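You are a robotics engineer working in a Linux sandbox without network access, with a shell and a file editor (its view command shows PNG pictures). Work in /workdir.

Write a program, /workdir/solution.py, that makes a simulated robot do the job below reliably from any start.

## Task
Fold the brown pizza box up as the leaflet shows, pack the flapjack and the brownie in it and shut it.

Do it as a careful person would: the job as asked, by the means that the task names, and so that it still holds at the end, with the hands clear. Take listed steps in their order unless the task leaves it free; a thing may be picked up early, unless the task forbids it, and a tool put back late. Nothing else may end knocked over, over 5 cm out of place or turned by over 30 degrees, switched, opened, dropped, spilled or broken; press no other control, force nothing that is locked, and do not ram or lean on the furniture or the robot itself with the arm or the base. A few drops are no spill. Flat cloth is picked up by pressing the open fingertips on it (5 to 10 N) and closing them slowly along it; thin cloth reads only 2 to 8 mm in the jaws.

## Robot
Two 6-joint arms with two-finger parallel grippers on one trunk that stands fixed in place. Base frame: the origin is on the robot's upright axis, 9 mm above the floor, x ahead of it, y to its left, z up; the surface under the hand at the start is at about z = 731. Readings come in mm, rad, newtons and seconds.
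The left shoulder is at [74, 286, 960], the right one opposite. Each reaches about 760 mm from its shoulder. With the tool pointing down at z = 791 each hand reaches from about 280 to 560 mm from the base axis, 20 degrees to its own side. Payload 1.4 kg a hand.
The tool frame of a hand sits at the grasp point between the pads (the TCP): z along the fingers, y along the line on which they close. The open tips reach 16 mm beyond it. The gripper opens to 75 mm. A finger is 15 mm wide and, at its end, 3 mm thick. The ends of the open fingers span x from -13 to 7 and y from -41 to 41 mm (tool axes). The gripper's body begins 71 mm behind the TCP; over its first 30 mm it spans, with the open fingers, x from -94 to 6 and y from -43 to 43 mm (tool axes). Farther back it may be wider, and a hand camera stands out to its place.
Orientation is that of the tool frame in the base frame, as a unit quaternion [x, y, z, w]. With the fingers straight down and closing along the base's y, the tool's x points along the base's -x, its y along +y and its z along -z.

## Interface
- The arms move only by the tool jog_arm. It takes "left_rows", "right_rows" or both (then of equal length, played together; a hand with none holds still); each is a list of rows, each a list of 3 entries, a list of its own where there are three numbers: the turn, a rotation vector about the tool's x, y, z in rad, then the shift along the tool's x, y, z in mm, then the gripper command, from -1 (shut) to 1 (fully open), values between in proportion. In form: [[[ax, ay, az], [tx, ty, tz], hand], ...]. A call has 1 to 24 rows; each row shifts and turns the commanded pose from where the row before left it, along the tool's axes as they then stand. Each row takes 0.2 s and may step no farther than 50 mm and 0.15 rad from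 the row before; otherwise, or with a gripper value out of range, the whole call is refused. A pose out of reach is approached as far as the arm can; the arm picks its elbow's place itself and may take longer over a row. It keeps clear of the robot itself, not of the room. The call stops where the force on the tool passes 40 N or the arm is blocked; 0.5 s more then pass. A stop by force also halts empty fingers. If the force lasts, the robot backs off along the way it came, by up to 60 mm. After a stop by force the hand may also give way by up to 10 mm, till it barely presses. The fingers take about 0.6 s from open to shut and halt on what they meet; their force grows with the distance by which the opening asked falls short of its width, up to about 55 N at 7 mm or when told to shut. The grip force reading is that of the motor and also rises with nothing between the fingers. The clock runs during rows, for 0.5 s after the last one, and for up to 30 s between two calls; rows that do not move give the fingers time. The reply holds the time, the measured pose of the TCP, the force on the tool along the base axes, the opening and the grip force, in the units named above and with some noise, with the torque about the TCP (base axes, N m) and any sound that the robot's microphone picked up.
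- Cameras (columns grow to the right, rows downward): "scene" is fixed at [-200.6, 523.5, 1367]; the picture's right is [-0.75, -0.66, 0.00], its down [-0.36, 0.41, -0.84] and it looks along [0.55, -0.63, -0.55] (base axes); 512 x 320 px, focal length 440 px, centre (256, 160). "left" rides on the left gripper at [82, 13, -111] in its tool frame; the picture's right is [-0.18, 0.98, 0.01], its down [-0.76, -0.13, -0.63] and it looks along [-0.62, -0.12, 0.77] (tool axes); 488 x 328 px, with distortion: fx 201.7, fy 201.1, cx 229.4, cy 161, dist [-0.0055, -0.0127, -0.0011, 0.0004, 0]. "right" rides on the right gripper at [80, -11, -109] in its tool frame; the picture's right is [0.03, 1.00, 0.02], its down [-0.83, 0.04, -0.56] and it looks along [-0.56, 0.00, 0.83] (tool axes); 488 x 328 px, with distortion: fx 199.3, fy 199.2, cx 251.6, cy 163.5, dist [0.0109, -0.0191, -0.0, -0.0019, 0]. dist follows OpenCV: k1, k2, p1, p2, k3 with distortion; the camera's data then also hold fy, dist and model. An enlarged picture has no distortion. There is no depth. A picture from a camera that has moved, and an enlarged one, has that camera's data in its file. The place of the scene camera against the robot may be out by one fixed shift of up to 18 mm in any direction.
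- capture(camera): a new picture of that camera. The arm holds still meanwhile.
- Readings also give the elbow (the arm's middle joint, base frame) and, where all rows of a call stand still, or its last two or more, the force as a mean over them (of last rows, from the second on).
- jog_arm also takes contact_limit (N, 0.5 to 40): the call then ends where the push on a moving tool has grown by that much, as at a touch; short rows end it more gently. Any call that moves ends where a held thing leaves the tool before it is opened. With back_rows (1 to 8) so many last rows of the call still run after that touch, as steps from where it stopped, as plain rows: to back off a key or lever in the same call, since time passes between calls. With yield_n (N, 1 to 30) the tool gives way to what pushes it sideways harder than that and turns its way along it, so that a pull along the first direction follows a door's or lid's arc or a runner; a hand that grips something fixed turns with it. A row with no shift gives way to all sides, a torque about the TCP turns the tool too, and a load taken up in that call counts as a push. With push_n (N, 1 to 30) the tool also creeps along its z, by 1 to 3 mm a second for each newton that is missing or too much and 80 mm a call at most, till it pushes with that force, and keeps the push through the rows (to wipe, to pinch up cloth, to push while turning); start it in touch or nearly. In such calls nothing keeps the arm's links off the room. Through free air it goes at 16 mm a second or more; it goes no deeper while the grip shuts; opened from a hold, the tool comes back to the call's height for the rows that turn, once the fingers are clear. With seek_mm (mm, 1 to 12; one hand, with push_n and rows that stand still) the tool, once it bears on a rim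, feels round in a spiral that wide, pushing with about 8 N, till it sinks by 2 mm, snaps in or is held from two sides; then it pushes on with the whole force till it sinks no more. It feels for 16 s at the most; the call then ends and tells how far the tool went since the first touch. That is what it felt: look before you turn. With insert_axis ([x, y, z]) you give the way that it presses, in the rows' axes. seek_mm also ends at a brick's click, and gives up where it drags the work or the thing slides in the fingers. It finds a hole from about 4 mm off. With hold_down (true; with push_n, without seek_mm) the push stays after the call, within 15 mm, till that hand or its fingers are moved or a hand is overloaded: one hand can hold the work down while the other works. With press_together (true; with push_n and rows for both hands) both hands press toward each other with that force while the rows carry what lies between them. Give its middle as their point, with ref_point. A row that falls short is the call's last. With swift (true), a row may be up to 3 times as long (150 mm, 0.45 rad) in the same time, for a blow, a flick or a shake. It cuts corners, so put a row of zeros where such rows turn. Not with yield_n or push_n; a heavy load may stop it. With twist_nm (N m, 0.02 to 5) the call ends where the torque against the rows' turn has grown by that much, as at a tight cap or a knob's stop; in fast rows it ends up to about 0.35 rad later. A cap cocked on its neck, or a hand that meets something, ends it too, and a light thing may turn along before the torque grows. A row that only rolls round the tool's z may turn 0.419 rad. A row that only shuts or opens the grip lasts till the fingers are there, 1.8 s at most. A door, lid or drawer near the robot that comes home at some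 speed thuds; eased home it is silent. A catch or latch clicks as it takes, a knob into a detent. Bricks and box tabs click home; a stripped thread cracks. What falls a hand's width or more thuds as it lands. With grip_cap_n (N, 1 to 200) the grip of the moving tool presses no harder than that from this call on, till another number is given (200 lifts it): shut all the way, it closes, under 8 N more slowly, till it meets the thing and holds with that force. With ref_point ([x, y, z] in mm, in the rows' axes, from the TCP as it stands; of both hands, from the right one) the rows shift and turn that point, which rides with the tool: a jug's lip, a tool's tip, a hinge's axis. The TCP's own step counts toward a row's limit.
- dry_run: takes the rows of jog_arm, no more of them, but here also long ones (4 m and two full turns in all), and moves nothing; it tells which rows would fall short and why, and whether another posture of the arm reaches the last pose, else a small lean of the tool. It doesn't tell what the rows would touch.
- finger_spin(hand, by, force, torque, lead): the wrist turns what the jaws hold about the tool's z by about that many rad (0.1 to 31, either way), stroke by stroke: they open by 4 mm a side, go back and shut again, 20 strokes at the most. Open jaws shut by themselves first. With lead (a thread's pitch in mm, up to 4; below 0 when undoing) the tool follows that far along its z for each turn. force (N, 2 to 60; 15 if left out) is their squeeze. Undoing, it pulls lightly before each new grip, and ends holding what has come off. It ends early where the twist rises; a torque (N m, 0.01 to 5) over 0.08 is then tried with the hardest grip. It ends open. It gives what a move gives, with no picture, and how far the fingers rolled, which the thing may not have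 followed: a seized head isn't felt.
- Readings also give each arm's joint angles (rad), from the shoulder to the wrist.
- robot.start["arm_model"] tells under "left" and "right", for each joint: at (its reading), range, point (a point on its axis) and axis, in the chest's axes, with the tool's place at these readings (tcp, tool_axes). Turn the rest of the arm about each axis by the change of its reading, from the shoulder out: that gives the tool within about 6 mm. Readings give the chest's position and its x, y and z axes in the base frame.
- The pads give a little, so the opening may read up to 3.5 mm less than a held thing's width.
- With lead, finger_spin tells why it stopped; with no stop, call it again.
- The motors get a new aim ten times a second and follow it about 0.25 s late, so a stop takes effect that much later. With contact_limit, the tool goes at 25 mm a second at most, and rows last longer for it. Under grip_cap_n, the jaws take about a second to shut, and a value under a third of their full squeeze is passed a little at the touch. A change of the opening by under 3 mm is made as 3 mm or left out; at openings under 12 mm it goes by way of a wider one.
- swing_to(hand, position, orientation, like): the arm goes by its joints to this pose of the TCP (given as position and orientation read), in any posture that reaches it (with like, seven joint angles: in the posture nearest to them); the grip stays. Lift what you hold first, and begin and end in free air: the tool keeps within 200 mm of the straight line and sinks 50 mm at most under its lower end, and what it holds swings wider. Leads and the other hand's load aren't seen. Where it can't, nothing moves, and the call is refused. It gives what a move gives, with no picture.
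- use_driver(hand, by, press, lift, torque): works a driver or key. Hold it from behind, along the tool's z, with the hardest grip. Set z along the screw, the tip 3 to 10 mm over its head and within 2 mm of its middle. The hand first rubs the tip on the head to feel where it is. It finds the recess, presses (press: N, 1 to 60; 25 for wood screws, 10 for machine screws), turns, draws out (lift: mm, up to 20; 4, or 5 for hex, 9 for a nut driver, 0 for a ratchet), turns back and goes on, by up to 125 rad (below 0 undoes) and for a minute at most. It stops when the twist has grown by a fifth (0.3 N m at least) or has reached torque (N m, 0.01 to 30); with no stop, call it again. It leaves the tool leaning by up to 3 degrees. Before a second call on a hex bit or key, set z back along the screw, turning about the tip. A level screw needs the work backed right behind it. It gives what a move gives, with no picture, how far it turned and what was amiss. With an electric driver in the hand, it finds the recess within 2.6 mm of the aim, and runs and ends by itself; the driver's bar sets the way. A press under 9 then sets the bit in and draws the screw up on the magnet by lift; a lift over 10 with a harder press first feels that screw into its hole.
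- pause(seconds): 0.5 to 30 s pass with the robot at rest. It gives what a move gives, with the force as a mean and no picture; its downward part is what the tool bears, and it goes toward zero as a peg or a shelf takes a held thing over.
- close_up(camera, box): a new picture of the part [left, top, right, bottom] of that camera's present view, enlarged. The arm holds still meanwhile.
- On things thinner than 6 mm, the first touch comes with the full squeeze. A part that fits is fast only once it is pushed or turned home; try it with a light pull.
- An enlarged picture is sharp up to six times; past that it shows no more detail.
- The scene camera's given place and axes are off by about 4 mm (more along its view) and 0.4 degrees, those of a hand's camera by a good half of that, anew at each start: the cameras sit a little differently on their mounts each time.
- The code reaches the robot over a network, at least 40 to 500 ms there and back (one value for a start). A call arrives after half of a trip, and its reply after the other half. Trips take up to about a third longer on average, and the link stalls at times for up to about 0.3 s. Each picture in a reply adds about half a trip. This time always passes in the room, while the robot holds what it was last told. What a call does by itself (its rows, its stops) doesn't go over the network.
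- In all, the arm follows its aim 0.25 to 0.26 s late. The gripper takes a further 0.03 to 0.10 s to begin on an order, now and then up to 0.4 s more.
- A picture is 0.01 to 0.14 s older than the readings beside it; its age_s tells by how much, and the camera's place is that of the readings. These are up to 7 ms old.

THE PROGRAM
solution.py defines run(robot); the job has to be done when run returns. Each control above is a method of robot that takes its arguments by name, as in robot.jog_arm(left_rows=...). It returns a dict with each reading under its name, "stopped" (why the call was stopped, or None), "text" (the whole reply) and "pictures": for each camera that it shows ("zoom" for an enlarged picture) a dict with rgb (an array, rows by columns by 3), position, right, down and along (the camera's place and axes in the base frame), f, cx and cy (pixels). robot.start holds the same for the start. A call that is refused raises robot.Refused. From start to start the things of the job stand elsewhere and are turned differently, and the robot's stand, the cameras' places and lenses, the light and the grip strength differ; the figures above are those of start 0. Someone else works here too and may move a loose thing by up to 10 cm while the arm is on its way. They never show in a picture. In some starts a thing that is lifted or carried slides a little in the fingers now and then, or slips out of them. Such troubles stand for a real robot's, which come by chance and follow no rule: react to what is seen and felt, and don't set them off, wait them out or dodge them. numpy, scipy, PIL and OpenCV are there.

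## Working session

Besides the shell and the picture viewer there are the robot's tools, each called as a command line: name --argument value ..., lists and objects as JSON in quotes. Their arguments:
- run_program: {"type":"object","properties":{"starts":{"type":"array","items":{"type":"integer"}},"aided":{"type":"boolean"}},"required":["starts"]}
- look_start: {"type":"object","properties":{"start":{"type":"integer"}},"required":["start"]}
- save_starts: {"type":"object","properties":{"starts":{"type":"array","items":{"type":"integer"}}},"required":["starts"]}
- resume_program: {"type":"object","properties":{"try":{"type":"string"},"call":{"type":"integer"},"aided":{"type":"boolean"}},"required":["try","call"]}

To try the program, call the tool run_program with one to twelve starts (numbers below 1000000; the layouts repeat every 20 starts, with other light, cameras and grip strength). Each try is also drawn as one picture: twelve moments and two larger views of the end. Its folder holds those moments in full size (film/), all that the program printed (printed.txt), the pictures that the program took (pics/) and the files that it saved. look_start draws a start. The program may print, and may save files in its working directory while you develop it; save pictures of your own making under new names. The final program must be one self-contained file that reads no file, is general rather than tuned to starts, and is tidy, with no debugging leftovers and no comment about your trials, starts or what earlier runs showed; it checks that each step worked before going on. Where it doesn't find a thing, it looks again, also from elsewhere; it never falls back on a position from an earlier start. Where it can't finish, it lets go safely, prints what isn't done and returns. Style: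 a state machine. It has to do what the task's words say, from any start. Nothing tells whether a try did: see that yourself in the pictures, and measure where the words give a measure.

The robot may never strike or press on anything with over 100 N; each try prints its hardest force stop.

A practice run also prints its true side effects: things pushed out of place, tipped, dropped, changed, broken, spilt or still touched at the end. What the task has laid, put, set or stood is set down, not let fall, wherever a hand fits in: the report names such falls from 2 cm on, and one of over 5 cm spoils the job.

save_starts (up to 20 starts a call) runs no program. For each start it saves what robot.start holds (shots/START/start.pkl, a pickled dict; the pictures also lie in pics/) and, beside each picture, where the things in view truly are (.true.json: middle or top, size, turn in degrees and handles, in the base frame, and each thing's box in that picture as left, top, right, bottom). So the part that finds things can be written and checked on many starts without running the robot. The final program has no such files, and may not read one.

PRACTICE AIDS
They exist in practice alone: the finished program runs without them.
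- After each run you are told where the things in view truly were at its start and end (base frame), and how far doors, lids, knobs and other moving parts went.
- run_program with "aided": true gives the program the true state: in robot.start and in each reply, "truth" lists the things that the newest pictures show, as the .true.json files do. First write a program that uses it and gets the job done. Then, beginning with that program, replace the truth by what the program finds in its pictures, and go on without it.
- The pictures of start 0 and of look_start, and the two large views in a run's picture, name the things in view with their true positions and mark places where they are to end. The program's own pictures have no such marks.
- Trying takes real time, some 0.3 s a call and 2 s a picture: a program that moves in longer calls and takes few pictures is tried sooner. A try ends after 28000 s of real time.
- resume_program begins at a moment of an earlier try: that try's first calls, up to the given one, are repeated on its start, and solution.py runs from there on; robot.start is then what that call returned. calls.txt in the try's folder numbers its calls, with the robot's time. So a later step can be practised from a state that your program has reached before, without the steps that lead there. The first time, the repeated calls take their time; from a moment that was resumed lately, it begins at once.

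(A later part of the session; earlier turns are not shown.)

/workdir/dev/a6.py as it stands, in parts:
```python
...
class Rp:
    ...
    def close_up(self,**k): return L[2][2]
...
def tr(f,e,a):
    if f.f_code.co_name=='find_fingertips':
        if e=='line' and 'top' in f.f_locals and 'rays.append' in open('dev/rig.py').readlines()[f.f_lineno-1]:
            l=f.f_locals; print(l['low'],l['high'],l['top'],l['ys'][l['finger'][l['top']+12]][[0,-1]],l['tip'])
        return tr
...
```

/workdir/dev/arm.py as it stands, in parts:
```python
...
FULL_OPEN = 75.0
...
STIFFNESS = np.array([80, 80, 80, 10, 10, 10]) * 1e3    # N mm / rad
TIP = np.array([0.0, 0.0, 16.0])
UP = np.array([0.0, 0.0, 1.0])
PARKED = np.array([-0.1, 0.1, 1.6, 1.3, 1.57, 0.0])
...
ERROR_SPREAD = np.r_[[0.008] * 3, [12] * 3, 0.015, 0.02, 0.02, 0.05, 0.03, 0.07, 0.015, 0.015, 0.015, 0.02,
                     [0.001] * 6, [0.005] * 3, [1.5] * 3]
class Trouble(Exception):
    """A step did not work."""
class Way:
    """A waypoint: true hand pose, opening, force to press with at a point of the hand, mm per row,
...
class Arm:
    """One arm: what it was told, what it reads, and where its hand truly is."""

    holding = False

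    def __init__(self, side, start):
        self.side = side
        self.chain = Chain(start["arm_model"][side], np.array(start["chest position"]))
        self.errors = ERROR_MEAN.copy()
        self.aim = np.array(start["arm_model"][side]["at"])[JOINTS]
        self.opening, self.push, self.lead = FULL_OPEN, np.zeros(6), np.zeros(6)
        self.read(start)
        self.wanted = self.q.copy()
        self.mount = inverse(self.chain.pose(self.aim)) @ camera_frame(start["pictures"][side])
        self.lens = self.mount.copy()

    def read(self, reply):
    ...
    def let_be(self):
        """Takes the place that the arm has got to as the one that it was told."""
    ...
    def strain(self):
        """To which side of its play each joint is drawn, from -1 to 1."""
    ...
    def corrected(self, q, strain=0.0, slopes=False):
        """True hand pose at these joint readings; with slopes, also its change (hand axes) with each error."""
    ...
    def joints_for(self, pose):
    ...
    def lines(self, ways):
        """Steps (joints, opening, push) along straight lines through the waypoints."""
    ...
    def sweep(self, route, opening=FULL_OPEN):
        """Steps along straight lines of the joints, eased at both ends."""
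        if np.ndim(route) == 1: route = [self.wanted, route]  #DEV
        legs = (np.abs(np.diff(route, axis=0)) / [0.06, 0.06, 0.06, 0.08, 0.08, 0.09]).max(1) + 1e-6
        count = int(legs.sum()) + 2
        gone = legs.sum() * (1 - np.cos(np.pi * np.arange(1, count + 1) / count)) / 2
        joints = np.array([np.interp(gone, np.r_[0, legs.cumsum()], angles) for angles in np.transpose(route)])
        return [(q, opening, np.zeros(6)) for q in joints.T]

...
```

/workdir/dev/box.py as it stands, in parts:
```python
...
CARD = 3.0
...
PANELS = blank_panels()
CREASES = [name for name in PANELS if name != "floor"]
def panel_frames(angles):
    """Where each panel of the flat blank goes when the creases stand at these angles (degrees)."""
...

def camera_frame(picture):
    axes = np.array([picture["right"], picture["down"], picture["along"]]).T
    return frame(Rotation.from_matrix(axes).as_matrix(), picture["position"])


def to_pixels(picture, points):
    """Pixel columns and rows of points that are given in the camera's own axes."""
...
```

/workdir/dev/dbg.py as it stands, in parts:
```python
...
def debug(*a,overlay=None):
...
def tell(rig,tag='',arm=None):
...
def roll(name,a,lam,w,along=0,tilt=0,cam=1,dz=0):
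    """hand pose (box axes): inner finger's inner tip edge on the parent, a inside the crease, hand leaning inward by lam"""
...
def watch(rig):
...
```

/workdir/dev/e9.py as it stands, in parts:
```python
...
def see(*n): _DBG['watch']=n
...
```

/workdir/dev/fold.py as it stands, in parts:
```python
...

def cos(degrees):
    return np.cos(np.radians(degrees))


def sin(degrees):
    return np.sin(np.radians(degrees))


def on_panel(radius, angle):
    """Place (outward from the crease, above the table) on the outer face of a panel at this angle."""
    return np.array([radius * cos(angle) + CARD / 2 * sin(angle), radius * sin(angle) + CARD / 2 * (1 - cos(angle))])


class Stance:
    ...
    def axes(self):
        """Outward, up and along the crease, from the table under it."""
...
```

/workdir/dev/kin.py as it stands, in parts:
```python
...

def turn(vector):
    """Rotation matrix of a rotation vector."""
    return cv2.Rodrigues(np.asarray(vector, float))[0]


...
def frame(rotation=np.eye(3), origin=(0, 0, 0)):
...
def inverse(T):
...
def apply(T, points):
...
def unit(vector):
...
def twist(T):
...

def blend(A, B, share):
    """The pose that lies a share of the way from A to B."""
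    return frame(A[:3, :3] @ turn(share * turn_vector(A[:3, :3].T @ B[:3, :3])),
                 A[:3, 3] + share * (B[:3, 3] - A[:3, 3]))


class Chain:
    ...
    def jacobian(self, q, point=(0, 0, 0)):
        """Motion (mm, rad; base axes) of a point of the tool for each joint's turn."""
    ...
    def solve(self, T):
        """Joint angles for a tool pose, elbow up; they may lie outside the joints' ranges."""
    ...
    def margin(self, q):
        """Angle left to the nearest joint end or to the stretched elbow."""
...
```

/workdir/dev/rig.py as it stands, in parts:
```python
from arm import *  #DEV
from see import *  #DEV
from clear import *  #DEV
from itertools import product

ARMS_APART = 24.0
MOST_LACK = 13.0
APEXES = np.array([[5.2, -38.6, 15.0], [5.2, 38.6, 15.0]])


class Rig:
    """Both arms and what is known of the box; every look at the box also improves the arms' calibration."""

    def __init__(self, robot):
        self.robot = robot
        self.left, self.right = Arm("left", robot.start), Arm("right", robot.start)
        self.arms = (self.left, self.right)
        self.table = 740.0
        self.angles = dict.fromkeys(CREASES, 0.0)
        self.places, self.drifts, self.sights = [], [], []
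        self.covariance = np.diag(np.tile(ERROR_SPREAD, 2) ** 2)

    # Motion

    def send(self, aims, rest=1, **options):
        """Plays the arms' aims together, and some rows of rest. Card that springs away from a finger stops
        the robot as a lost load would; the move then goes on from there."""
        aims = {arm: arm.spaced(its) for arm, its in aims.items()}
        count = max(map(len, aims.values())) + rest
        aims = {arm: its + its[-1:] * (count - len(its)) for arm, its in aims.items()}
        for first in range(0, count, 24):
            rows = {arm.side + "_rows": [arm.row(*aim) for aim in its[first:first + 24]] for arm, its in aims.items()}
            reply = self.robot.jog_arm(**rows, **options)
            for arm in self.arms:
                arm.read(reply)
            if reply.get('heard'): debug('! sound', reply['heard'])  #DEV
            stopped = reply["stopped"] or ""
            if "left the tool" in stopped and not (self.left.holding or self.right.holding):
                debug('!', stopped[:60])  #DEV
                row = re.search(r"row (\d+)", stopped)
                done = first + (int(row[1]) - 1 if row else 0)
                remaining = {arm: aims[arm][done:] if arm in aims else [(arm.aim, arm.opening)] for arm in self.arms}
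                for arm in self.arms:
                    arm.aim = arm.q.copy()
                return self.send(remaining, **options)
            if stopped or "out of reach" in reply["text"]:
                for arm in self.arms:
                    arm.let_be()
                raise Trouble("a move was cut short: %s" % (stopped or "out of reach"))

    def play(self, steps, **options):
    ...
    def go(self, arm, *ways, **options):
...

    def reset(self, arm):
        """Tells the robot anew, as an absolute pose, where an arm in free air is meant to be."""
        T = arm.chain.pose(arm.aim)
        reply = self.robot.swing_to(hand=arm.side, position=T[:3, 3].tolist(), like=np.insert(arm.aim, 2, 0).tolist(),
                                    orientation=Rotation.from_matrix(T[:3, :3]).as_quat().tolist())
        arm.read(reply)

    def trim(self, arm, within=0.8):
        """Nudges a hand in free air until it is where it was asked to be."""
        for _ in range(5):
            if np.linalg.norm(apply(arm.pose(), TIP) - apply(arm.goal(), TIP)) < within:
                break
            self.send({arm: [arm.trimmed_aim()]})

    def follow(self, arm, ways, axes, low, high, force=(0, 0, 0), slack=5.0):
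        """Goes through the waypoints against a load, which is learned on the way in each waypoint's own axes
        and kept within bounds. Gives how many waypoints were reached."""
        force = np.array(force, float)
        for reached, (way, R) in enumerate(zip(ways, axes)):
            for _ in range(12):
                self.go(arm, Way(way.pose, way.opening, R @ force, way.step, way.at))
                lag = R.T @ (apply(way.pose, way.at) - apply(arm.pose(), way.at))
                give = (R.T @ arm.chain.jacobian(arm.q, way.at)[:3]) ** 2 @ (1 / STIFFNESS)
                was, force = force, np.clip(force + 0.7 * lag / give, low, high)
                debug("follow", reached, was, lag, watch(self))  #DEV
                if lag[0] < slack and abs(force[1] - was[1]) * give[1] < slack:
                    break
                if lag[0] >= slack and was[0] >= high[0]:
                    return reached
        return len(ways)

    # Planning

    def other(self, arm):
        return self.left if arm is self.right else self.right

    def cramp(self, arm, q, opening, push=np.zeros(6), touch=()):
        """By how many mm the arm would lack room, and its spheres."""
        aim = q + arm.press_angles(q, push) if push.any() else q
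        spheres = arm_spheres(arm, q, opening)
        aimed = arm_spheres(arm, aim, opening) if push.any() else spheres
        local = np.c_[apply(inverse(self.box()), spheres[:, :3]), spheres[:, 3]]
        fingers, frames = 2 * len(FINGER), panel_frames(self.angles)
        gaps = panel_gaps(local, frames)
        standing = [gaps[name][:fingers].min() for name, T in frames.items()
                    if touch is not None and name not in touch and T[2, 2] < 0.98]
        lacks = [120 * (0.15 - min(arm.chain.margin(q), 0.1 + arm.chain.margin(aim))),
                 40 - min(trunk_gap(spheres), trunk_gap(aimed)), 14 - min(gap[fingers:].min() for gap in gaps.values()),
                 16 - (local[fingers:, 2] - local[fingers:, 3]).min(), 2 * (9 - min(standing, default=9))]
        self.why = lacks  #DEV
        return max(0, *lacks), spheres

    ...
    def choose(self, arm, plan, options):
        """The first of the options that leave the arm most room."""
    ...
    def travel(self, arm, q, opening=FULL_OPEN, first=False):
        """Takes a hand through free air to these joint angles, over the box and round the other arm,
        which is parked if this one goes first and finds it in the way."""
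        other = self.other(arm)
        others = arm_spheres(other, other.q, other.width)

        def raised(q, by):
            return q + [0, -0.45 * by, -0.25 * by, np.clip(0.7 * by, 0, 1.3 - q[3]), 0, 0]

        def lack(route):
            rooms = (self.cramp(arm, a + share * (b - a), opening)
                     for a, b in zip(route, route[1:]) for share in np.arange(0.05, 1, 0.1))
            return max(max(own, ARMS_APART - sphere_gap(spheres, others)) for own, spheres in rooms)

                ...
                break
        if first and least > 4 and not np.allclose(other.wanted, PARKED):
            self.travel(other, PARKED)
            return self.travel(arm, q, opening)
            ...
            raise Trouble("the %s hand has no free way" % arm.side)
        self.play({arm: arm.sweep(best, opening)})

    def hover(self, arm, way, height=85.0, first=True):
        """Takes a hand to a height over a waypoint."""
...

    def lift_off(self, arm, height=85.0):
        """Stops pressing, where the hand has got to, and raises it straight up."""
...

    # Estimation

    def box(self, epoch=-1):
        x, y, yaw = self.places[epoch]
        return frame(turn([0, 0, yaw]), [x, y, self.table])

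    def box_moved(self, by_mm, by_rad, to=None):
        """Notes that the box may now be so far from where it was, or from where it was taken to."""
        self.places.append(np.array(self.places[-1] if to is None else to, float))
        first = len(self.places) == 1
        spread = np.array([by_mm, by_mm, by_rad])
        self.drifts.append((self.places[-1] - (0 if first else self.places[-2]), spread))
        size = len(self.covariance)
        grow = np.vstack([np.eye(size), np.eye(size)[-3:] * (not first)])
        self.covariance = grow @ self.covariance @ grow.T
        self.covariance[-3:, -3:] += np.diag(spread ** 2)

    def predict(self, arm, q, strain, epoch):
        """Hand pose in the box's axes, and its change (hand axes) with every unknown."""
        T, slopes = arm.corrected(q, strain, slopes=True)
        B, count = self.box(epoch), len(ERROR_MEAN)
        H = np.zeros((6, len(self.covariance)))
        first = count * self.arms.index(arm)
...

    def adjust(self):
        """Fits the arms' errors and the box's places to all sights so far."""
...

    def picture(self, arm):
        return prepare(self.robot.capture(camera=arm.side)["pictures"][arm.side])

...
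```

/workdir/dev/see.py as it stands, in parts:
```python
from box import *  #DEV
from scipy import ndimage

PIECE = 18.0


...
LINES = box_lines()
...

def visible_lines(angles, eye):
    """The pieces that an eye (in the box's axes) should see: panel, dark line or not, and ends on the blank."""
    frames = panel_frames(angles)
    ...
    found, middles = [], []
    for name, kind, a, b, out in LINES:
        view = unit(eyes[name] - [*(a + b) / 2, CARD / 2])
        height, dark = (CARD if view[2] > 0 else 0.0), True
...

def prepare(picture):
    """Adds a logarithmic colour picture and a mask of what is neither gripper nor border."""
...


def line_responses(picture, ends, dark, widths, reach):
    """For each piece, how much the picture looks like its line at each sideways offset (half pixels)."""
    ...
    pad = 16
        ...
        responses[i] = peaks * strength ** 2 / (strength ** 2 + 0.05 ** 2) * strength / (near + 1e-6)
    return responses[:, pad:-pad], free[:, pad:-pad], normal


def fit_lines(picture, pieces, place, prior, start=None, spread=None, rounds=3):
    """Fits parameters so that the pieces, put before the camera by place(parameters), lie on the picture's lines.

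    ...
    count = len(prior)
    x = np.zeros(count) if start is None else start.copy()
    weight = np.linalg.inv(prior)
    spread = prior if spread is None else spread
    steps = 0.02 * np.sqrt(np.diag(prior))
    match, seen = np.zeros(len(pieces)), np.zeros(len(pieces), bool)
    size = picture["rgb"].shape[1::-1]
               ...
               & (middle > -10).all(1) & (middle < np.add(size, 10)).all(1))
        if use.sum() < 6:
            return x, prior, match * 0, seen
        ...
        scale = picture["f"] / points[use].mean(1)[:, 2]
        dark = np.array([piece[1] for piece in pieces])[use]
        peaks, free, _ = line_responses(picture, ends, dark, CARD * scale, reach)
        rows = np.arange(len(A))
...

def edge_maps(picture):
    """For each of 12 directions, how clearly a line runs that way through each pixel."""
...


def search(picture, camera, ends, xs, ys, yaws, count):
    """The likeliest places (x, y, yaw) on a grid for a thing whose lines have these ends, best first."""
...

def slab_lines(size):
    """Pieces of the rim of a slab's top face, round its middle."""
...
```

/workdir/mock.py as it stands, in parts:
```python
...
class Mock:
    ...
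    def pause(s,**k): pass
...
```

View /workdir/my/t.png

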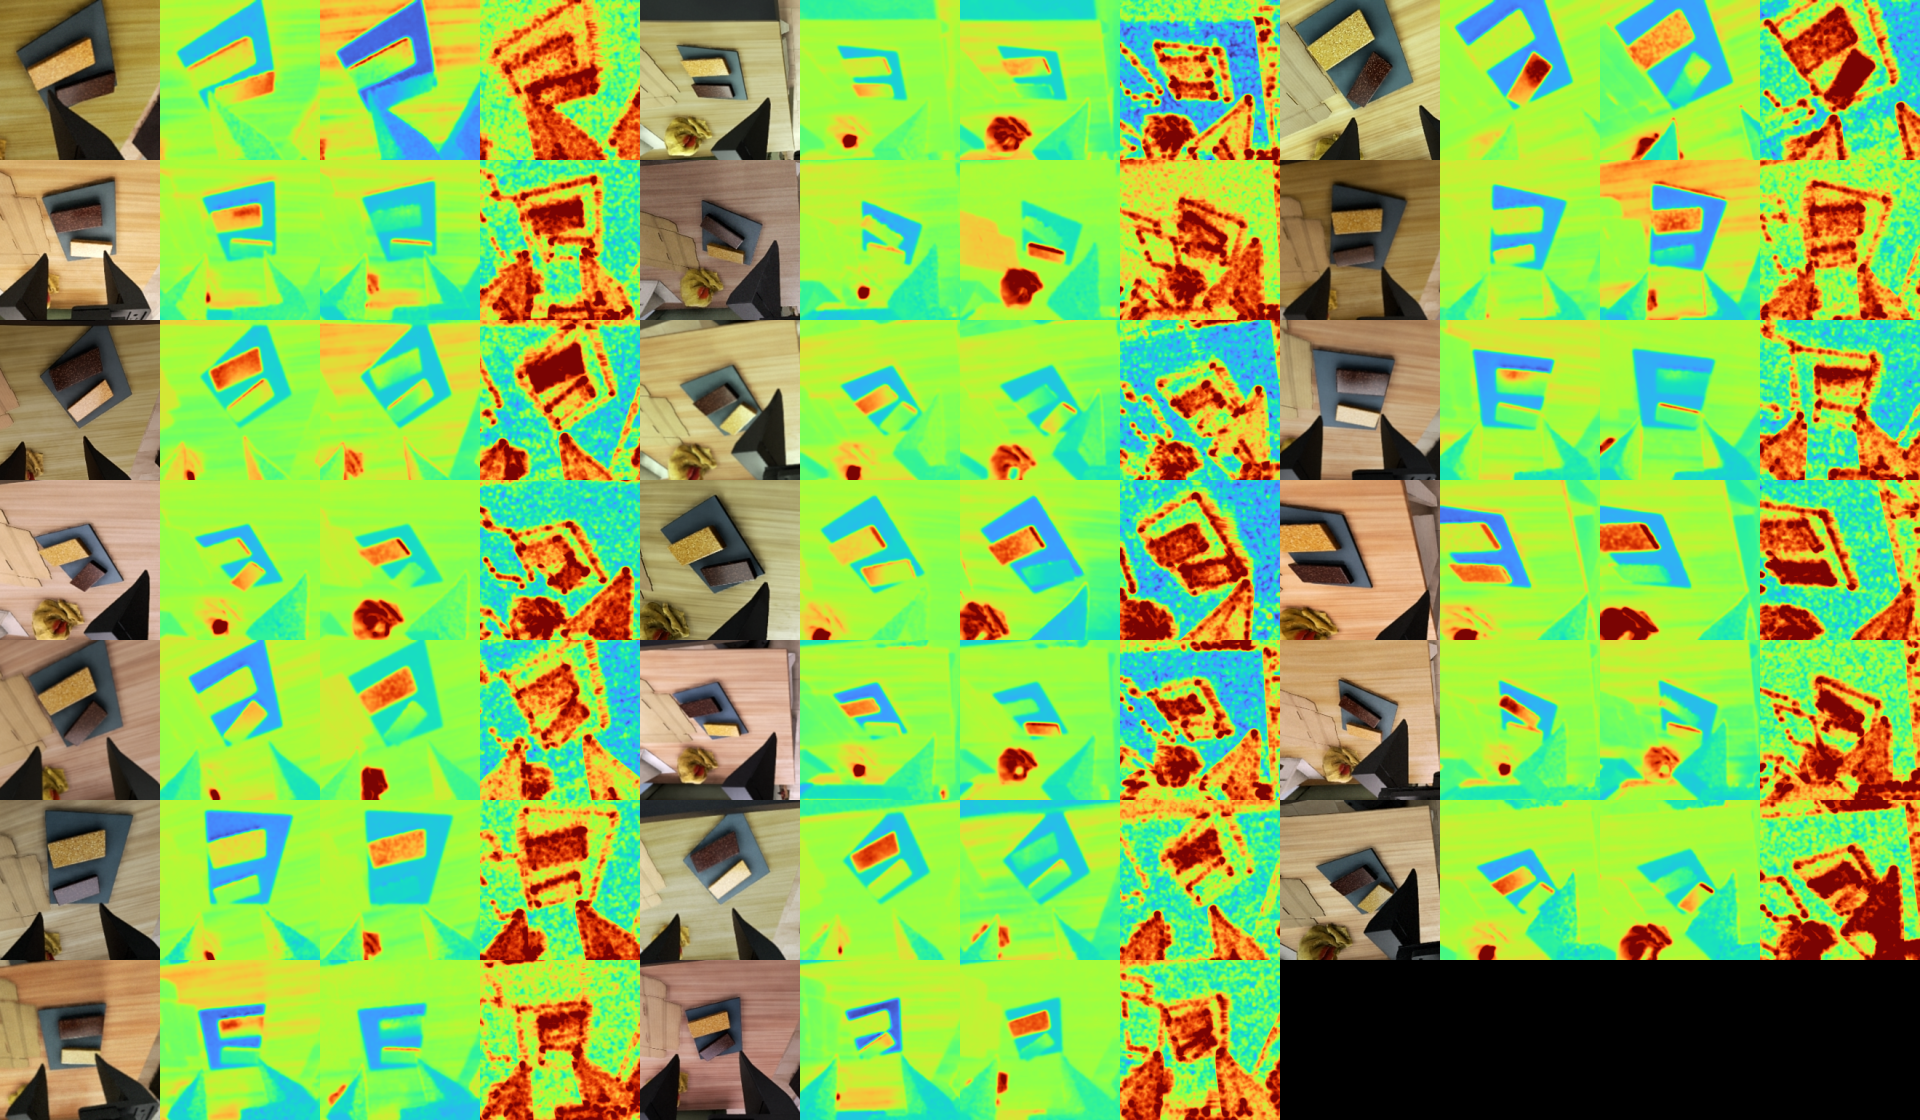

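```bash
cd /workdir; df -h . | tail -1; mkdir -p old; cp -r dev old/dev5; cp build.py mock.py old/; rm dev/a?.py dev/e?.py dev/fric.py dev/lags.py dev/lib0.py
python3 - <<'E'
s=open('dev/see.py').read()
s=s.replace('''def visible_lines(angles, eye):
    """The pieces that an eye (in the box's axes) should see: panel, dark line or not, and ends on the blank."""''','''def visible_lines(angles, eye, panels=PANELS):
    """The pieces that an eye (in the box's axes) should see: panel, dark line or not, and ends on the blank."""''')
s=s.replace('''    for name, kind, a, b, out in LINES:
        view''','''    for name, kind, a, b, out in (line for line in LINES if line[0] in panels):
        view''')
s=s.replace('''def prepare(picture):''','''def folded(pieces, angles):
    """The pieces' ends in the box's axes."""
    frames = panel_frames(angles)
    return np.array([apply(frames[name], ends) for name, _, ends in pieces]).reshape(-1, 2, 3)


def prepare(picture):''')
s=s.replace("def fit_lines(picture, pieces, place, prior, start=None, spread=None, rounds=3):","def fit_lines(picture, dark, place, prior, rounds=3):")
s=s.replace("x = np.zeros(count) if start is None else start.copy()","x, spread = np.zeros(count), prior").replace("    spread = prior if spread is None else spread\n","")
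s=s.replace("np.zeros(len(pieces)), np.zeros(len(pieces), bool)","np.zeros(len(dark)), np.zeros(len(dark), bool)").replace("use.sum() < 6","use.sum() < 3")
s=s.replace("        dark = np.array([piece[1] for piece in pieces])[use]\n","").replace("peaks, free, _ = line_responses(picture, ends, dark,","peaks, free = line_responses(picture, ends, dark[use],").replace("free[:, pad:-pad], normal","free[:, pad:-pad]")
s=s.replace('''def edge_maps(picture):''','''Fit = namedtuple("Fit", "shift covariance angles match")


def fit_box(picture, hand, lens, prior, angles, spreads, panels):
    """Fits the hand's pose in the box's axes, and the creases that have a spread, to the lines of some panels."""
    pieces = visible_lines(angles, (hand @ lens)[:3, 3], panels)

    def shape(x):
        return {**angles, **{name: angles[name] + change for name, change in zip(spreads, x[6:])}}

    def place(x):
        return apply(inverse(hand @ shifted(x) @ lens), folded(pieces, shape(x)))

    x, covariance, match, seen = fit_lines(picture, np.array([dark for _, dark, _ in pieces]), place,
                                           block_diag(prior, *np.square(list(spreads.values()))))
    picture.setdefault('drawn', []).append((place(x)[seen], match[seen], shape(x)))  #DEV
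    return Fit(x[:6], covariance[:6, :6], shape(x), match[seen])


def measure_box(picture, hand, lens, prior, angles, former, rigid):
    """Fits the panels that have not been worked on, and then the creases that stood at their former angles and
    were bent toward the given ones. Gives both fits."""
    moved = carried_by(former)
    spreads = {name: 7.0 if name in former else 2.5 for name in CREASES
               if name in former or (angles[name] and name not in rigid)}
    base = fit_box(picture, hand, lens, prior, angles, {name: spreads[name] for name in spreads if name not in moved},
                   [name for name in PANELS if name not in moved])
    if not former:
        return base, base
    count = int(max(abs(angles[name] - former[name]) for name in former) / 12) + 3
    guesses = [{name: former[name] + share * (angles[name] - former[name]) for name in former}
               for share in np.linspace(0, 1.15, count)]
    fits = [fit_box(picture, hand @ shifted(base.shift), lens, 4 * base.covariance, {**base.angles, **guess},
                    {name: spreads[name] for name in spreads if name in moved}, moved) for guess in guesses]
    return base, max(fits, key=lambda fit: (fit.match - 0.3).sum())


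def edge_maps(picture):''')
i=s.index("def slab_lines")
s=s[:i]+'''def top_view(picture, image, camera, plane, xs, ys):
    """An image that belongs to the picture, sampled on a grid in a plane."""
    grid = apply(inverse(camera) @ plane, np.stack(np.broadcast_arrays(xs[:, None], ys, 0), -1))
    return cv2.remap(image, to_pixels(picture, grid).astype(np.float32), None, cv2.INTER_LINEAR)


def redness(picture):
    """How much redder than wood and card each pixel is; the board under the bars is much less so."""
    smooth = cv2.GaussianBlur(np.log(picture["rgb"].astype(np.float32) + 6), (0, 0), 1.5)
    red = smooth[..., 0] - smooth[..., 1]
    return red - np.median(red[smooth[..., 0] >= np.percentile(smooth[..., 0], 60)])


def speckle(picture):
    """Fine texture without a direction, in units of that of wood and card."""
    green = picture["log"][..., 1]
    slopes = cv2.Sobel(green, cv2.CV_32F, 0, 1) + 1j * cv2.Sobel(green, cv2.CV_32F, 1, 0)
    aligned, energy = (ndimage.gaussian_filter(part, 1.5) for part in (slopes ** 2, np.abs(slopes) ** 2))
    grain = np.sqrt(np.maximum(energy - np.abs(aligned), 1e-6))
    return grain / np.median(grain[green >= np.percentile(green, 60)])


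BAR = np.array([125.0, 52.0, 20.0])
BAR_CORNERS = np.array([[1, 1, 0], [-1, 1, 0], [-1, -1, 0], [1, -1, 0]]) * BAR / 2
BAR_RIM = np.array([[a + (b - a) * k / 5, a + (b - a) * (k + 1) / 5]
                    for a, b in zip(BAR_CORNERS, np.roll(BAR_CORNERS, -1, 0)) for k in range(5)])


def fit_bar(picture, camera, top):
    """Moves the frame of a bar's top face onto the picture's lines. Gives it with how much it looks like a bar."""
    def moved(x):
        return top @ frame(turn([0, 0, x[3]]), x[:3])

    x, _, match, _ = fit_lines({**picture, "free": np.ones_like(picture["free"])}, np.zeros(len(BAR_RIM), bool),
                               lambda x: apply(inverse(camera) @ moved(x), BAR_RIM), np.diag([3, 3, 2, 0.04]) ** 2, 2)
    face = (moved(x), np.linspace(-55, 55, 40), np.linspace(-19, 19, 14))
    red, rough = (np.percentile(top_view(picture, image(picture), camera, *face), 15) for image in (redness, speckle))
    picture.setdefault('bars', []).append((moved(x), match, red, rough))  #DEV
    return moved(x), match.mean() * np.clip(rough / 2.5, 0, 1) * np.clip(3 + red / 0.08, 0, 1)
'''
s=s.replace("from scipy import ndimage\n","from scipy import ndimage\nfrom scipy.linalg import block_diag\nfrom collections import namedtuple\n")
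open('dev/see.py','w').write(s)

s=open('dev/kin.py').read()
s=s.replace('''def blend(''','''def shifted(x):
    """The frame that has this twist."""
    return frame(turn(x[:3]), x[3:6])


def lying(x, y, yaw, height):
    return frame(turn([0, 0, yaw]), [x, y, height])


def blend(''').replace('''def turn(vector):''','''def cos(degrees):
    return np.cos(np.radians(degrees))


def sin(degrees):
    return np.sin(np.radians(degrees))


def polar(radius, degrees):
    return radius * np.array([cos(degrees), sin(degrees)])


def turn(vector):''')
open('dev/kin.py','w').write(s)

s=open('dev/box.py').read()
s=s.replace('''def camera_frame''','''def carried_by(creases):
    """The panels that move when these creases bend."""
    moved = []
    for name in CREASES:
        if name in creases or PANELS[name][0] in moved:
            moved.append(name)
    return moved


def camera_frame''')
open('dev/box.py','w').write(s)

s=open('dev/rig.py').read()
a=s.index("class Rig:"); m=s.index("    # Motion"); e=s.index("    # Estimation")
est=s[e:].replace("    # Estimation\n\n","")
p=est.index("    def picture(self")
est=est[:p]
est=est.replace('''        x, y, yaw = self.places[epoch]
        return frame(turn([0, 0, yaw]), [x, y, self.table])''','''        return lying(*self.places[epoch], TABLE)''')
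i=est.index("        self.places.append(np.array"); j=est.index("    def predict")
est=est[:i]+'''        self.places.append(np.array(self.places[-1] if to is None else to, float))
        spread = np.array([by_mm, by_mm, by_rad])
        self.drifts.append((self.places[-1] - self.places[-2], 3 * spread))
        grow = np.eye(len(self.covariance))
        grow = np.vstack([grow, grow[-3:]])
        self.covariance = grow @ self.covariance @ grow.T
        self.covariance[-3:, -3:] += np.diag(spread ** 2)

    def expect(self, angles):
        """Notes that some creases are about to be bent, and where they should come to rest."""
        self.former = {**{name: self.angles[name] for name in angles}, **self.former}
        self.angles = {**self.angles, **angles}

'''+est[j:]
belief='''from arm import *  #DEV
from see import *  #DEV

TABLE = 740.0       # the table's height by definition; the true one shows in the arms' fitted errors
JITTER = np.diag([0.002] * 3 + [0.5] * 3) ** 2


class Belief:
    """What is known of the box and of the arms' errors; every sight of the box improves both."""

    def __init__(self, start):
        self.left, self.right = self.arms = Arm("left", start), Arm("right", start)
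        self.angles, self.former, self.rigid = dict.fromkeys(CREASES, 0.0), {}, ()
        self.places, self.drifts, self.sights = [np.zeros(3)], [(np.zeros(3), np.array([500, 500, 3.0]))], []
        self.covariance = np.diag(np.r_[ERROR_SPREAD, ERROR_SPREAD, 0, 0, 0] ** 2)

'''+est+'''    def measure(self, arm, picture, place=None):
        """Fits the box to a picture from a hand's camera, starting where it should be or at another place."""
        T, H = self.predict(arm, arm.q, arm.strain(), len(self.places) - 1)
        prior = 2 * H @ self.covariance @ H.T + 9 * JITTER
        if place is not None:
            T = inverse(lying(*place, TABLE)) @ self.box() @ T
        record(self, picture, T, arm.lens, prior, self.angles, self.former, self.rigid)  #DEV
        return (*measure_box(picture, T, arm.lens, prior, self.angles, self.former, self.rigid), T, prior)

    def take_in(self, arm, picture):
        """Learns from a picture, and gives whether it showed the box and all that was in doubt."""
        base, bent, T, prior = self.measure(arm, picture)
        report(self, arm, picture, base, bent)  #DEV
        if len(base.match) < 16 or base.match.mean() < 0.36:
            return False
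        gained = np.linalg.inv(base.covariance) - 0.9 * np.linalg.inv(prior)
        shift = np.linalg.solve(gained, np.linalg.solve(base.covariance, base.shift))
        self.sights.append((arm, arm.q, arm.strain(), len(self.places) - 1, T @ shifted(shift),
                            np.linalg.inv(np.linalg.inv(gained) + JITTER)))
        self.adjust()
        if len(bent.match) < 4 or bent.match.mean() < 0.36:
            return False
        self.angles, self.former = bent.angles, {}
        return True
'''
open('dev/belief.py','w').write(belief)
r='''from belief import *  #DEV
from clear import *  #DEV
from itertools import product
from contextlib import contextmanager

ARMS_APART = 24.0
MOST_LACK = 13.0


class Rig(Belief):
    """Moves both arms and keeps them clear of each other, of the robot and of the box."""

    def __init__(self, robot):
        super().__init__(robot.start)
        self.robot, self.heard = robot, ""

'''+s[m:e].rstrip()+'\n'
r=r.replace("self.table","TABLE")
r=r.replace('''            stopped = reply["stopped"] or ""''','''            self.heard += reply.get("heard") or ""
            stopped = reply["stopped"] or ""''')
i=r.index("    def reset("); j=r.index("    def trim(")
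r=r[:i]+'''    def wait(self, seconds):
        for _ in range(int(np.ceil(seconds / 30))):
            self.robot.pause(seconds=float(seconds / np.ceil(seconds / 30)))

    def reset(self, arm):
        """Tells the robot anew, as an absolute pose, that an arm in free air is meant to be where it is."""
        debug('! reset', arm.side, (1000 * (arm.aim - arm.q)).round())  #DEV
        arm.let_be()
        T = arm.chain.pose(arm.aim)
        try:
            arm.read(self.robot.swing_to(hand=arm.side, position=T[:3, 3].tolist(), like=np.insert(arm.aim, 2, 0).tolist(),
                                         orientation=Rotation.from_matrix(T[:3, :3]).as_quat().tolist()))
        except self.robot.Refused:
            pass

'''+r[j:]
i=r.index("    def follow("); j=r.index("    # Planning")
r=r[:i]+'''    def follow(self, arm, ways, axes, low, high, force, slack=5.0):
        """Goes through the waypoints against a load, which is learned on the way in each waypoint's own axes
        and kept within bounds. The waypoints go along when the box and the hand that holds it give way.
        Gives how many of them were reached."""
        force, holder = np.array(force, float), self.other(arm)
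        held = apply(holder.pose(), TIP)
        for reached, (way, R) in enumerate(zip(ways, axes)):
            for tries in range(16, -1, -1):
                pose = frame(origin=(apply(holder.pose(), TIP) - held) * [1, 1, 0]) @ way.pose
                self.go(arm, Way(pose, way.opening, R @ force, way.step, way.at))
                lag = R.T @ (apply(pose, way.at) - apply(arm.pose(), way.at))
                give = (R.T @ arm.chain.jacobian(arm.q, way.at)[:3]) ** 2 @ (1 / STIFFNESS)
                was, force = force, np.clip(force + 0.7 * lag / give, low, high)
                debug("follow", reached, was, lag, (pose - way.pose)[:2, 3], watch(self))  #DEV
                if lag[0] < slack and abs(force[1] - was[1]) * give[1] < slack:
                    break
                if lag[0] >= slack and (was[0] >= high[0] or not tries):
                    return reached
        return len(ways)

'''+r[j:]
r=r.replace('''    def cramp(''','''    @contextmanager
    def supposing(self, angles):
        """Lets moves be planned for the box as it is going to be."""
        present, self.angles = self.angles, {**self.angles, **angles}
        try:
            yield
        finally:
            self.angles = present

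    def cramp(''')
r=r.replace('''        if first and least > 4 and not np.allclose(other.wanted, PARKED):
            self.travel(other, PARKED)''','''        if first and least > 4:
            self.park(other)''')
r=r.replace('''        self.play({arm: arm.sweep(best, opening)})
''','''        self.play({arm: arm.sweep(best, opening)}, rest=2)

    def park(self, arm):
        if not np.allclose(arm.wanted, PARKED):
            self.travel(arm, PARKED)
''')
r=r.rstrip()+'''
        if np.abs(arm.aim - arm.q).max() > 0.075:
            self.reset(arm)
'''
open('dev/rig.py','w').write(r)
s=open('dev/arm.py').read()
s=s.replace("    holding = False\n\n","").replace("        self.read(start)\n","        self.holding = False\n        self.read(start)\n").replace("        if np.ndim(route) == 1: route = [self.wanted, route]  #DEV\n","")
open('dev/arm.py','w').write(s)
E
cat > dev/look.py <<'E'
from rig import *  #DEV

DOWNWARD = np.diag([1.0, -1.0, -1.0])
SIGHT = np.array([-0.3, 0.0, 0.954])        # from a hand's camera into the free part of its picture
APEXES = np.array([[5.2, -38.6, 15.0], [5.2, 38.6, 15.0]])


def take_picture(rig, arm):
    return prepare(rig.robot.capture(camera=arm.side)["pictures"][arm.side])


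def viewpoints(rig, arm, target, distance, slants=(0, 20)):
    """Joint angles at which a hand has room and sees a point, the upright ones first."""
    inward = unit((arm.chain.points[0] - target) * [1, 1, 0])
    for lean, slant, heading in product((0, 20, 40), slants, sorted(range(0, 360, 30), key=lambda h: abs(h - 180))):
        R = (turn(np.radians(lean) * np.cross(UP, inward)) @ turn([0, 0, np.radians(heading)])
             @ turn([0, np.radians(slant), 0]) @ DOWNWARD)
        q = arm.joints_for(frame(R, target - R @ (arm.lens[:3, 3] + distance * SIGHT)))
        if (R @ SIGHT)[2] < -0.7 and arm.chain.margin(q) > 0.15 and not rig.cramp(arm, q, FULL_OPEN)[0]:
            yield q


def view(rig, arm, q):
    """A picture from these joint angles, with the other arm out of the way."""
    rig.park(rig.other(arm))
    rig.travel(arm, q)
    return take_picture(rig, arm)


def overviews(rig, arm, spots, distance):
    """Pictures from high above some places on the table."""
    for spot in spots:
        q = next(viewpoints(rig, arm, np.array([*spot, TABLE]), distance, (0, -15)), None)
        if q is not None:
            yield view(rig, arm, q)


def find_box(rig):
    """Searches the whole work place for the box as far as it has been folded."""
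    for arm, spots in ((rig.right, [(340, -210), (400, -120), (330, -330)]), (rig.left, [(350, 0)])):
        for picture in overviews(rig, arm, spots, 400):
            camera = arm.pose() @ arm.lens
            known = [name for name in PANELS if name not in carried_by(rig.former)]
            ends = folded(visible_lines(rig.angles, np.array([-100, -60, 380.0]), known), rig.angles)
            places = search(picture, camera, ends[::1 + len(ends) // 100] + TABLE * UP, np.arange(200, 560, 8.0),
                            np.arange(-370, 60, 8.0), np.radians(np.arange(-64, 65, 2.0)), 6)
            rig.box_moved(6, 0.03, places[0])
            rig.box_moved(3, 0.01, max(places, key=lambda at: (rig.measure(arm, picture, at)[0].match - 0.3).sum()))
            if rig.take_in(arm, picture):
                return
    raise Trouble("the box is not to be seen")


def clarity(rig, arm, q):
    """How well the angles of the creases that were worked on would show from these joint angles."""
    eye = (inverse(rig.box()) @ arm.corrected(q) @ arm.lens)[:3, 3]
    pieces = visible_lines(rig.angles, eye, carried_by(rig.former))
    rays = unit(folded(pieces, rig.angles) - eye)
    sideways = unit(np.cross(rays[:, 0], rays[:, 1]))
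    slopes = np.array([np.einsum("nj,nkj->n", sideways, unit(folded(pieces, {**rig.angles, name: rig.angles[name] + 1}) - eye))
                       for name in rig.former])
    return np.linalg.slogdet(np.eye(len(slopes)) + 1e6 * slopes @ slopes.T)[1] / len(slopes)


def inspect(rig, arm):
    """Measures where the box now is, and the angles of the creases that were worked on."""
    rig.box_moved(5, 0.035)
    frames = panel_frames(rig.angles)
    middles = [apply(frames[name], [*np.mean(PANELS[name][3], 0), 0]) for name in rig.former or ["floor"]]
    target = apply(rig.box(), 0.8 * np.mean(middles, 0))
    views = list(viewpoints(rig, arm, target, 250))
    worth = [(clarity(rig, arm, q) if rig.former else 0) - 0.3 * np.abs(q - arm.q).max() for q in views]
    tried = []
    for q in (views[i] for i in np.argsort(worth)[::-1]):
        if len(tried) < 3 and all(np.abs(q - other).max() > 0.6 for other in tried):
            tried.append(q)
            if rig.take_in(arm, view(rig, arm, q)):
                return
    find_box(rig)


def fingertip_picture(rig, arm):
    whole = rig.robot.start["pictures"][arm.side]
    pixels = to_pixels(whole, apply(inverse(arm.lens), APEXES))
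    size = np.array(whole["rgb"].shape[1::-1])
    part = np.r_[np.clip(pixels.min(0) - 22, 0, size - 40), np.clip(pixels.max(0) + 22, 40, size)]
    return rig.robot.close_up(camera=arm.side, box=part.astype(int).tolist())["pictures"]["zoom"]


def find_lens(arm, pictures):
    """The camera's place on the hand, by where enlarged pictures on different grounds show the open fingertips."""
    ys, zs = np.arange(-9, 9, 0.1), np.arange(9, -12, -0.1)
    rays = []
    for tip in APEXES:
        grid = apply(inverse(arm.mount), tip + np.stack(np.broadcast_arrays(0, ys[None], zs[:, None]), -1))
        red = np.max([cv2.remap(p["rgb"][..., 0], to_pixels(p, grid).astype(np.float32), None, cv2.INTER_LINEAR)
                      for p in pictures], 0)
        low, high = np.percentile(red[-30:], 8), np.median(red[:60])
        labels, _ = ndimage.label(red < (low + high) / 2)
        finger = labels == labels[-1, red[-1].argmin()]
        top = finger.any(1).argmax()
        if high < 1.8 * low + 10 or not 5 < top < len(zs) - 30 or finger[top + 12].sum() > 50:
            return None
        rays.append(unit(tip + [0, ys[finger[top + 12]].mean(), zs[top]] - arm.mount[:3, 3]))
    square = [np.eye(3) - np.outer(ray, ray) for ray in rays]
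    lens = np.linalg.solve(sum(square) + 0.02 * np.eye(3),
                           sum(A @ tip for A, tip in zip(square, APEXES)) + 0.02 * arm.mount[:3, 3])
    debug("lens", arm.side, lens - arm.mount[:3, 3])  #DEV
    return lens if np.linalg.norm(lens - arm.mount[:3, 3]) < 9 else None


def calibrate(rig, arm):
    """Learns an arm's errors by looking at the blank, each time from where the hand's pose is least sure."""
    def doubt(q):
        H = rig.predict(arm, q, np.zeros(6), len(rig.places) - 1)[1] * np.c_[[60, 60, 60, 1, 1, 1]]
        return np.trace(H @ rig.covariance @ H.T)

    def views(distance):
        return [q for v in (70, -50, -190) for q in viewpoints(rig, arm, apply(rig.box(), (0, v, 0)), distance, (-15, 10))]

    def next_view(choice):
        rig.travel(arm, choice.pop(int(np.argmax([doubt(q) for q in choice]))))

    rig.park(rig.other(arm))
    far, tips, lens = views(270), [], None
    while lens is None and len(tips) < 5:
        next_view(far)
        tips.append(fingertip_picture(rig, arm))
        rig.take_in(arm, take_picture(rig, arm))
        lens = find_lens(arm, tips[-2:]) if len(tips) > 1 else None
    if lens is not None:
        for sight in rig.sights:
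            if sight[0] is arm:
                sight[4][:] = sight[4] @ frame(origin=arm.lens[:3, 3] - lens)
        arm.lens[:3, 3] = lens
    near, good = views(200), 0
    for _ in range(7):
        next_view(near)
        good += rig.take_in(arm, take_picture(rig, arm))
        if good == 4:
            return
    raise Trouble("the %s camera does not show the blank" % arm.side)


def find_board(rig):
    """Outline (x, y) of the board that the bars lie on."""
    xs, ys = np.arange(170, 680, 4.0), np.arange(-120, 480, 4.0)
    for picture in overviews(rig, rig.left, [(370, 160), (460, 200), (300, 250), (400, 60), (420, 330)], 400):
        red = top_view(picture, redness(picture), rig.left.pose() @ rig.left.lens, frame(origin=(TABLE + BOARD) * UP), xs, ys)
        labels, _ = ndimage.label(ndimage.binary_closing(ndimage.binary_opening(red < -0.15, iterations=2), iterations=4))
        record(rig, picture, rig.left.pose() @ rig.left.lens, kind='board')  #DEV
        i, j = np.nonzero(labels == 1 + np.bincount(labels.ravel(), minlength=2)[1:].argmax())
        if len(i) > 500:
            return cv2.boxPoints(cv2.minAreaRect(np.c_[xs[i], ys[j]].astype(np.float32)))
    raise Trouble("the board with the bars is not to be seen")


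BOARD = 10.0
E
cat > dev/pack.py <<'E'
from look import *  #DEV

SLOTS = (33.0, -33.0)       # where the bars' middles go, across the box
SOFT_GRIP = 4.0


def find_bars(rig, board):
    """Frames of the top faces of both bars."""
    arm, bars = rig.left, []

    def resting(x, y, yaw):
        on_board = cv2.pointPolygonTest(board, (x, y), False) > 0
        return lying(x, y, yaw, TABLE + BAR[2] + (BOARD if on_board else CARD))

    box, middle = rig.box()[:2, 3], board.mean(0)
    spots = [middle, box + (0, 20), (box + middle) / 2] + [middle + polar(120, way) for way in (0, 180, 90, -90)]
    for picture in overviews(rig, arm, spots, 300):
        camera = arm.pose() @ arm.lens
        x, y, _ = apply(arm.pose(), arm.lens[:3, 3] + 300 * SIGHT)
        record(rig, picture, camera, x, y, board, kind='bars')  #DEV
        places = search(picture, camera, BAR_RIM + (TABLE + 27) * UP, x + np.arange(-140, 141, 4.0),
                        y + np.arange(-160, 161, 4.0), np.radians(np.arange(0, 180, 4.0)), 16)
        for top, score in sorted((fit_bar(picture, camera, resting(*place)) for place in places), key=lambda fit: -fit[1]):
            apart = all(np.abs(apply(inverse(bar), top[:3, 3])[:2] / BAR[:2]).max() > 0.8 for bar in bars)
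            if score > 0.62 and apart:
                debug('bar', top[:3, 3], round(score, 2), bar_error(rig, top))  #DEV
                bars.append(top)
        if len(bars) >= 2:
            return bars[:2]
    raise Trouble("%s not to be seen" % ("one bar is" if bars else "the bars are"))


def lies_in(rig, bar, slot):
    u, v, _ = np.abs(apply(inverse(rig.box()) @ bar, BAR_CORNERS) - (slot, -2, 0)).max(0)
    return u < BAR[1] / 2 + 8 and v < BAR[0] / 2 + 9


def bar_way(bar, end, tilt, lift=0.0, opening=None, step=14):
    """The fingertips on both sides of a bar's middle, a little above its foot."""
    R = turn([0, 0, end * np.pi]) @ turn([0, np.radians(tilt), 0]) @ DOWNWARD
    return Way(bar @ frame(R, (lift + 6 - BAR[2]) * UP - R @ (TIP - [3, 0, 0])), opening, step=step, touch=())


def pack_bar(rig, bar, slot):
    """Takes a bar gently by its sides and sets it down in the box."""
    arm = rig.left

    def goal(turned):
        return rig.box() @ lying(slot, -2, (turned + 0.5) * np.pi, CARD + BAR[2])

    def over(top, end, tilt, opening=None):
        return bar_way(top, end, tilt, TABLE + 86 - top[2, 3], opening)

    def plan(option):
        tilt, end, turned = option
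        tops = (bar, blend(bar, goal(turned), 0.5), goal(turned))
        return [over(top, end, tilt, 62) for top in tops] + [bar_way(top, end, tilt, 0, 62) for top in tops[::2]]

    def set_down(top):
        rig.go(arm, over(top, end, tilt), bar_way(top, end, tilt, 12))
        rig.trim(arm, 1.5)
        rig.go(arm, bar_way(top, end, tilt, -1.5, step=3))
        arm.holding = False
        rig.go(arm, bar_way(top, end, tilt, -1.5, 62, 50), rest=4)
        rig.lift_off(arm)

    tilt, end, turned = rig.choose(arm, plan, list(product((0, 12, -12, 24, -24), (0, 1), (0, 1))))
    rig.hover(arm, bar_way(bar, end, tilt, 0, FULL_OPEN), 110)
    picture = take_picture(rig, arm)
    record(rig, picture, arm.pose() @ arm.lens, bar, kind='bar')  #DEV
    bar, score = fit_bar(picture, arm.pose() @ arm.lens, bar)
    debug('near bar', round(score, 2), bar_error(rig, bar))  #DEV
    if score < 0.5:
        raise Trouble("the bar is no longer there")
    rig.go(arm, bar_way(bar, end, tilt, 22, 68))
    rig.trim(arm, 1.5)
    rig.go(arm, bar_way(bar, end, tilt, 0, step=4))
    rig.trim(arm, 1.5)
    rig.go(arm, bar_way(bar, end, tilt, 0, 0, 50), rest=5, grip_cap_n=SOFT_GRIP)
    tell(rig, 'grip', arm)  #DEV
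    if abs(arm.width - BAR[1]) > 7:
        raise Trouble("the fingers have missed the bar")
    arm.holding = True
    try:
        rig.go(arm, bar_way(bar, end, tilt, 8, step=4), over(bar, end, tilt))
        set_down(goal(turned))
    except Trouble:
        rig.wait(2)
        if abs(arm.width - BAR[1]) < 7:
            rig.lift_off(arm, 72)
            set_down(bar)
        raise
    finally:
        arm.holding = False
E
python3 - <<'E'
s=open('/workdir/dev/rig.py').read()
s=s.replace('''            self.robot.pause(seconds=float(seconds / np.ceil(seconds / 30)))
''','''            reply = self.robot.pause(seconds=float(seconds / np.ceil(seconds / 30)))
            for arm in self.arms:
                arm.read(reply)
''')
open('/workdir/dev/rig.py','w').write(s)
E
```

```text
/dev/vda        252G  2.2G   79G   3% /
```

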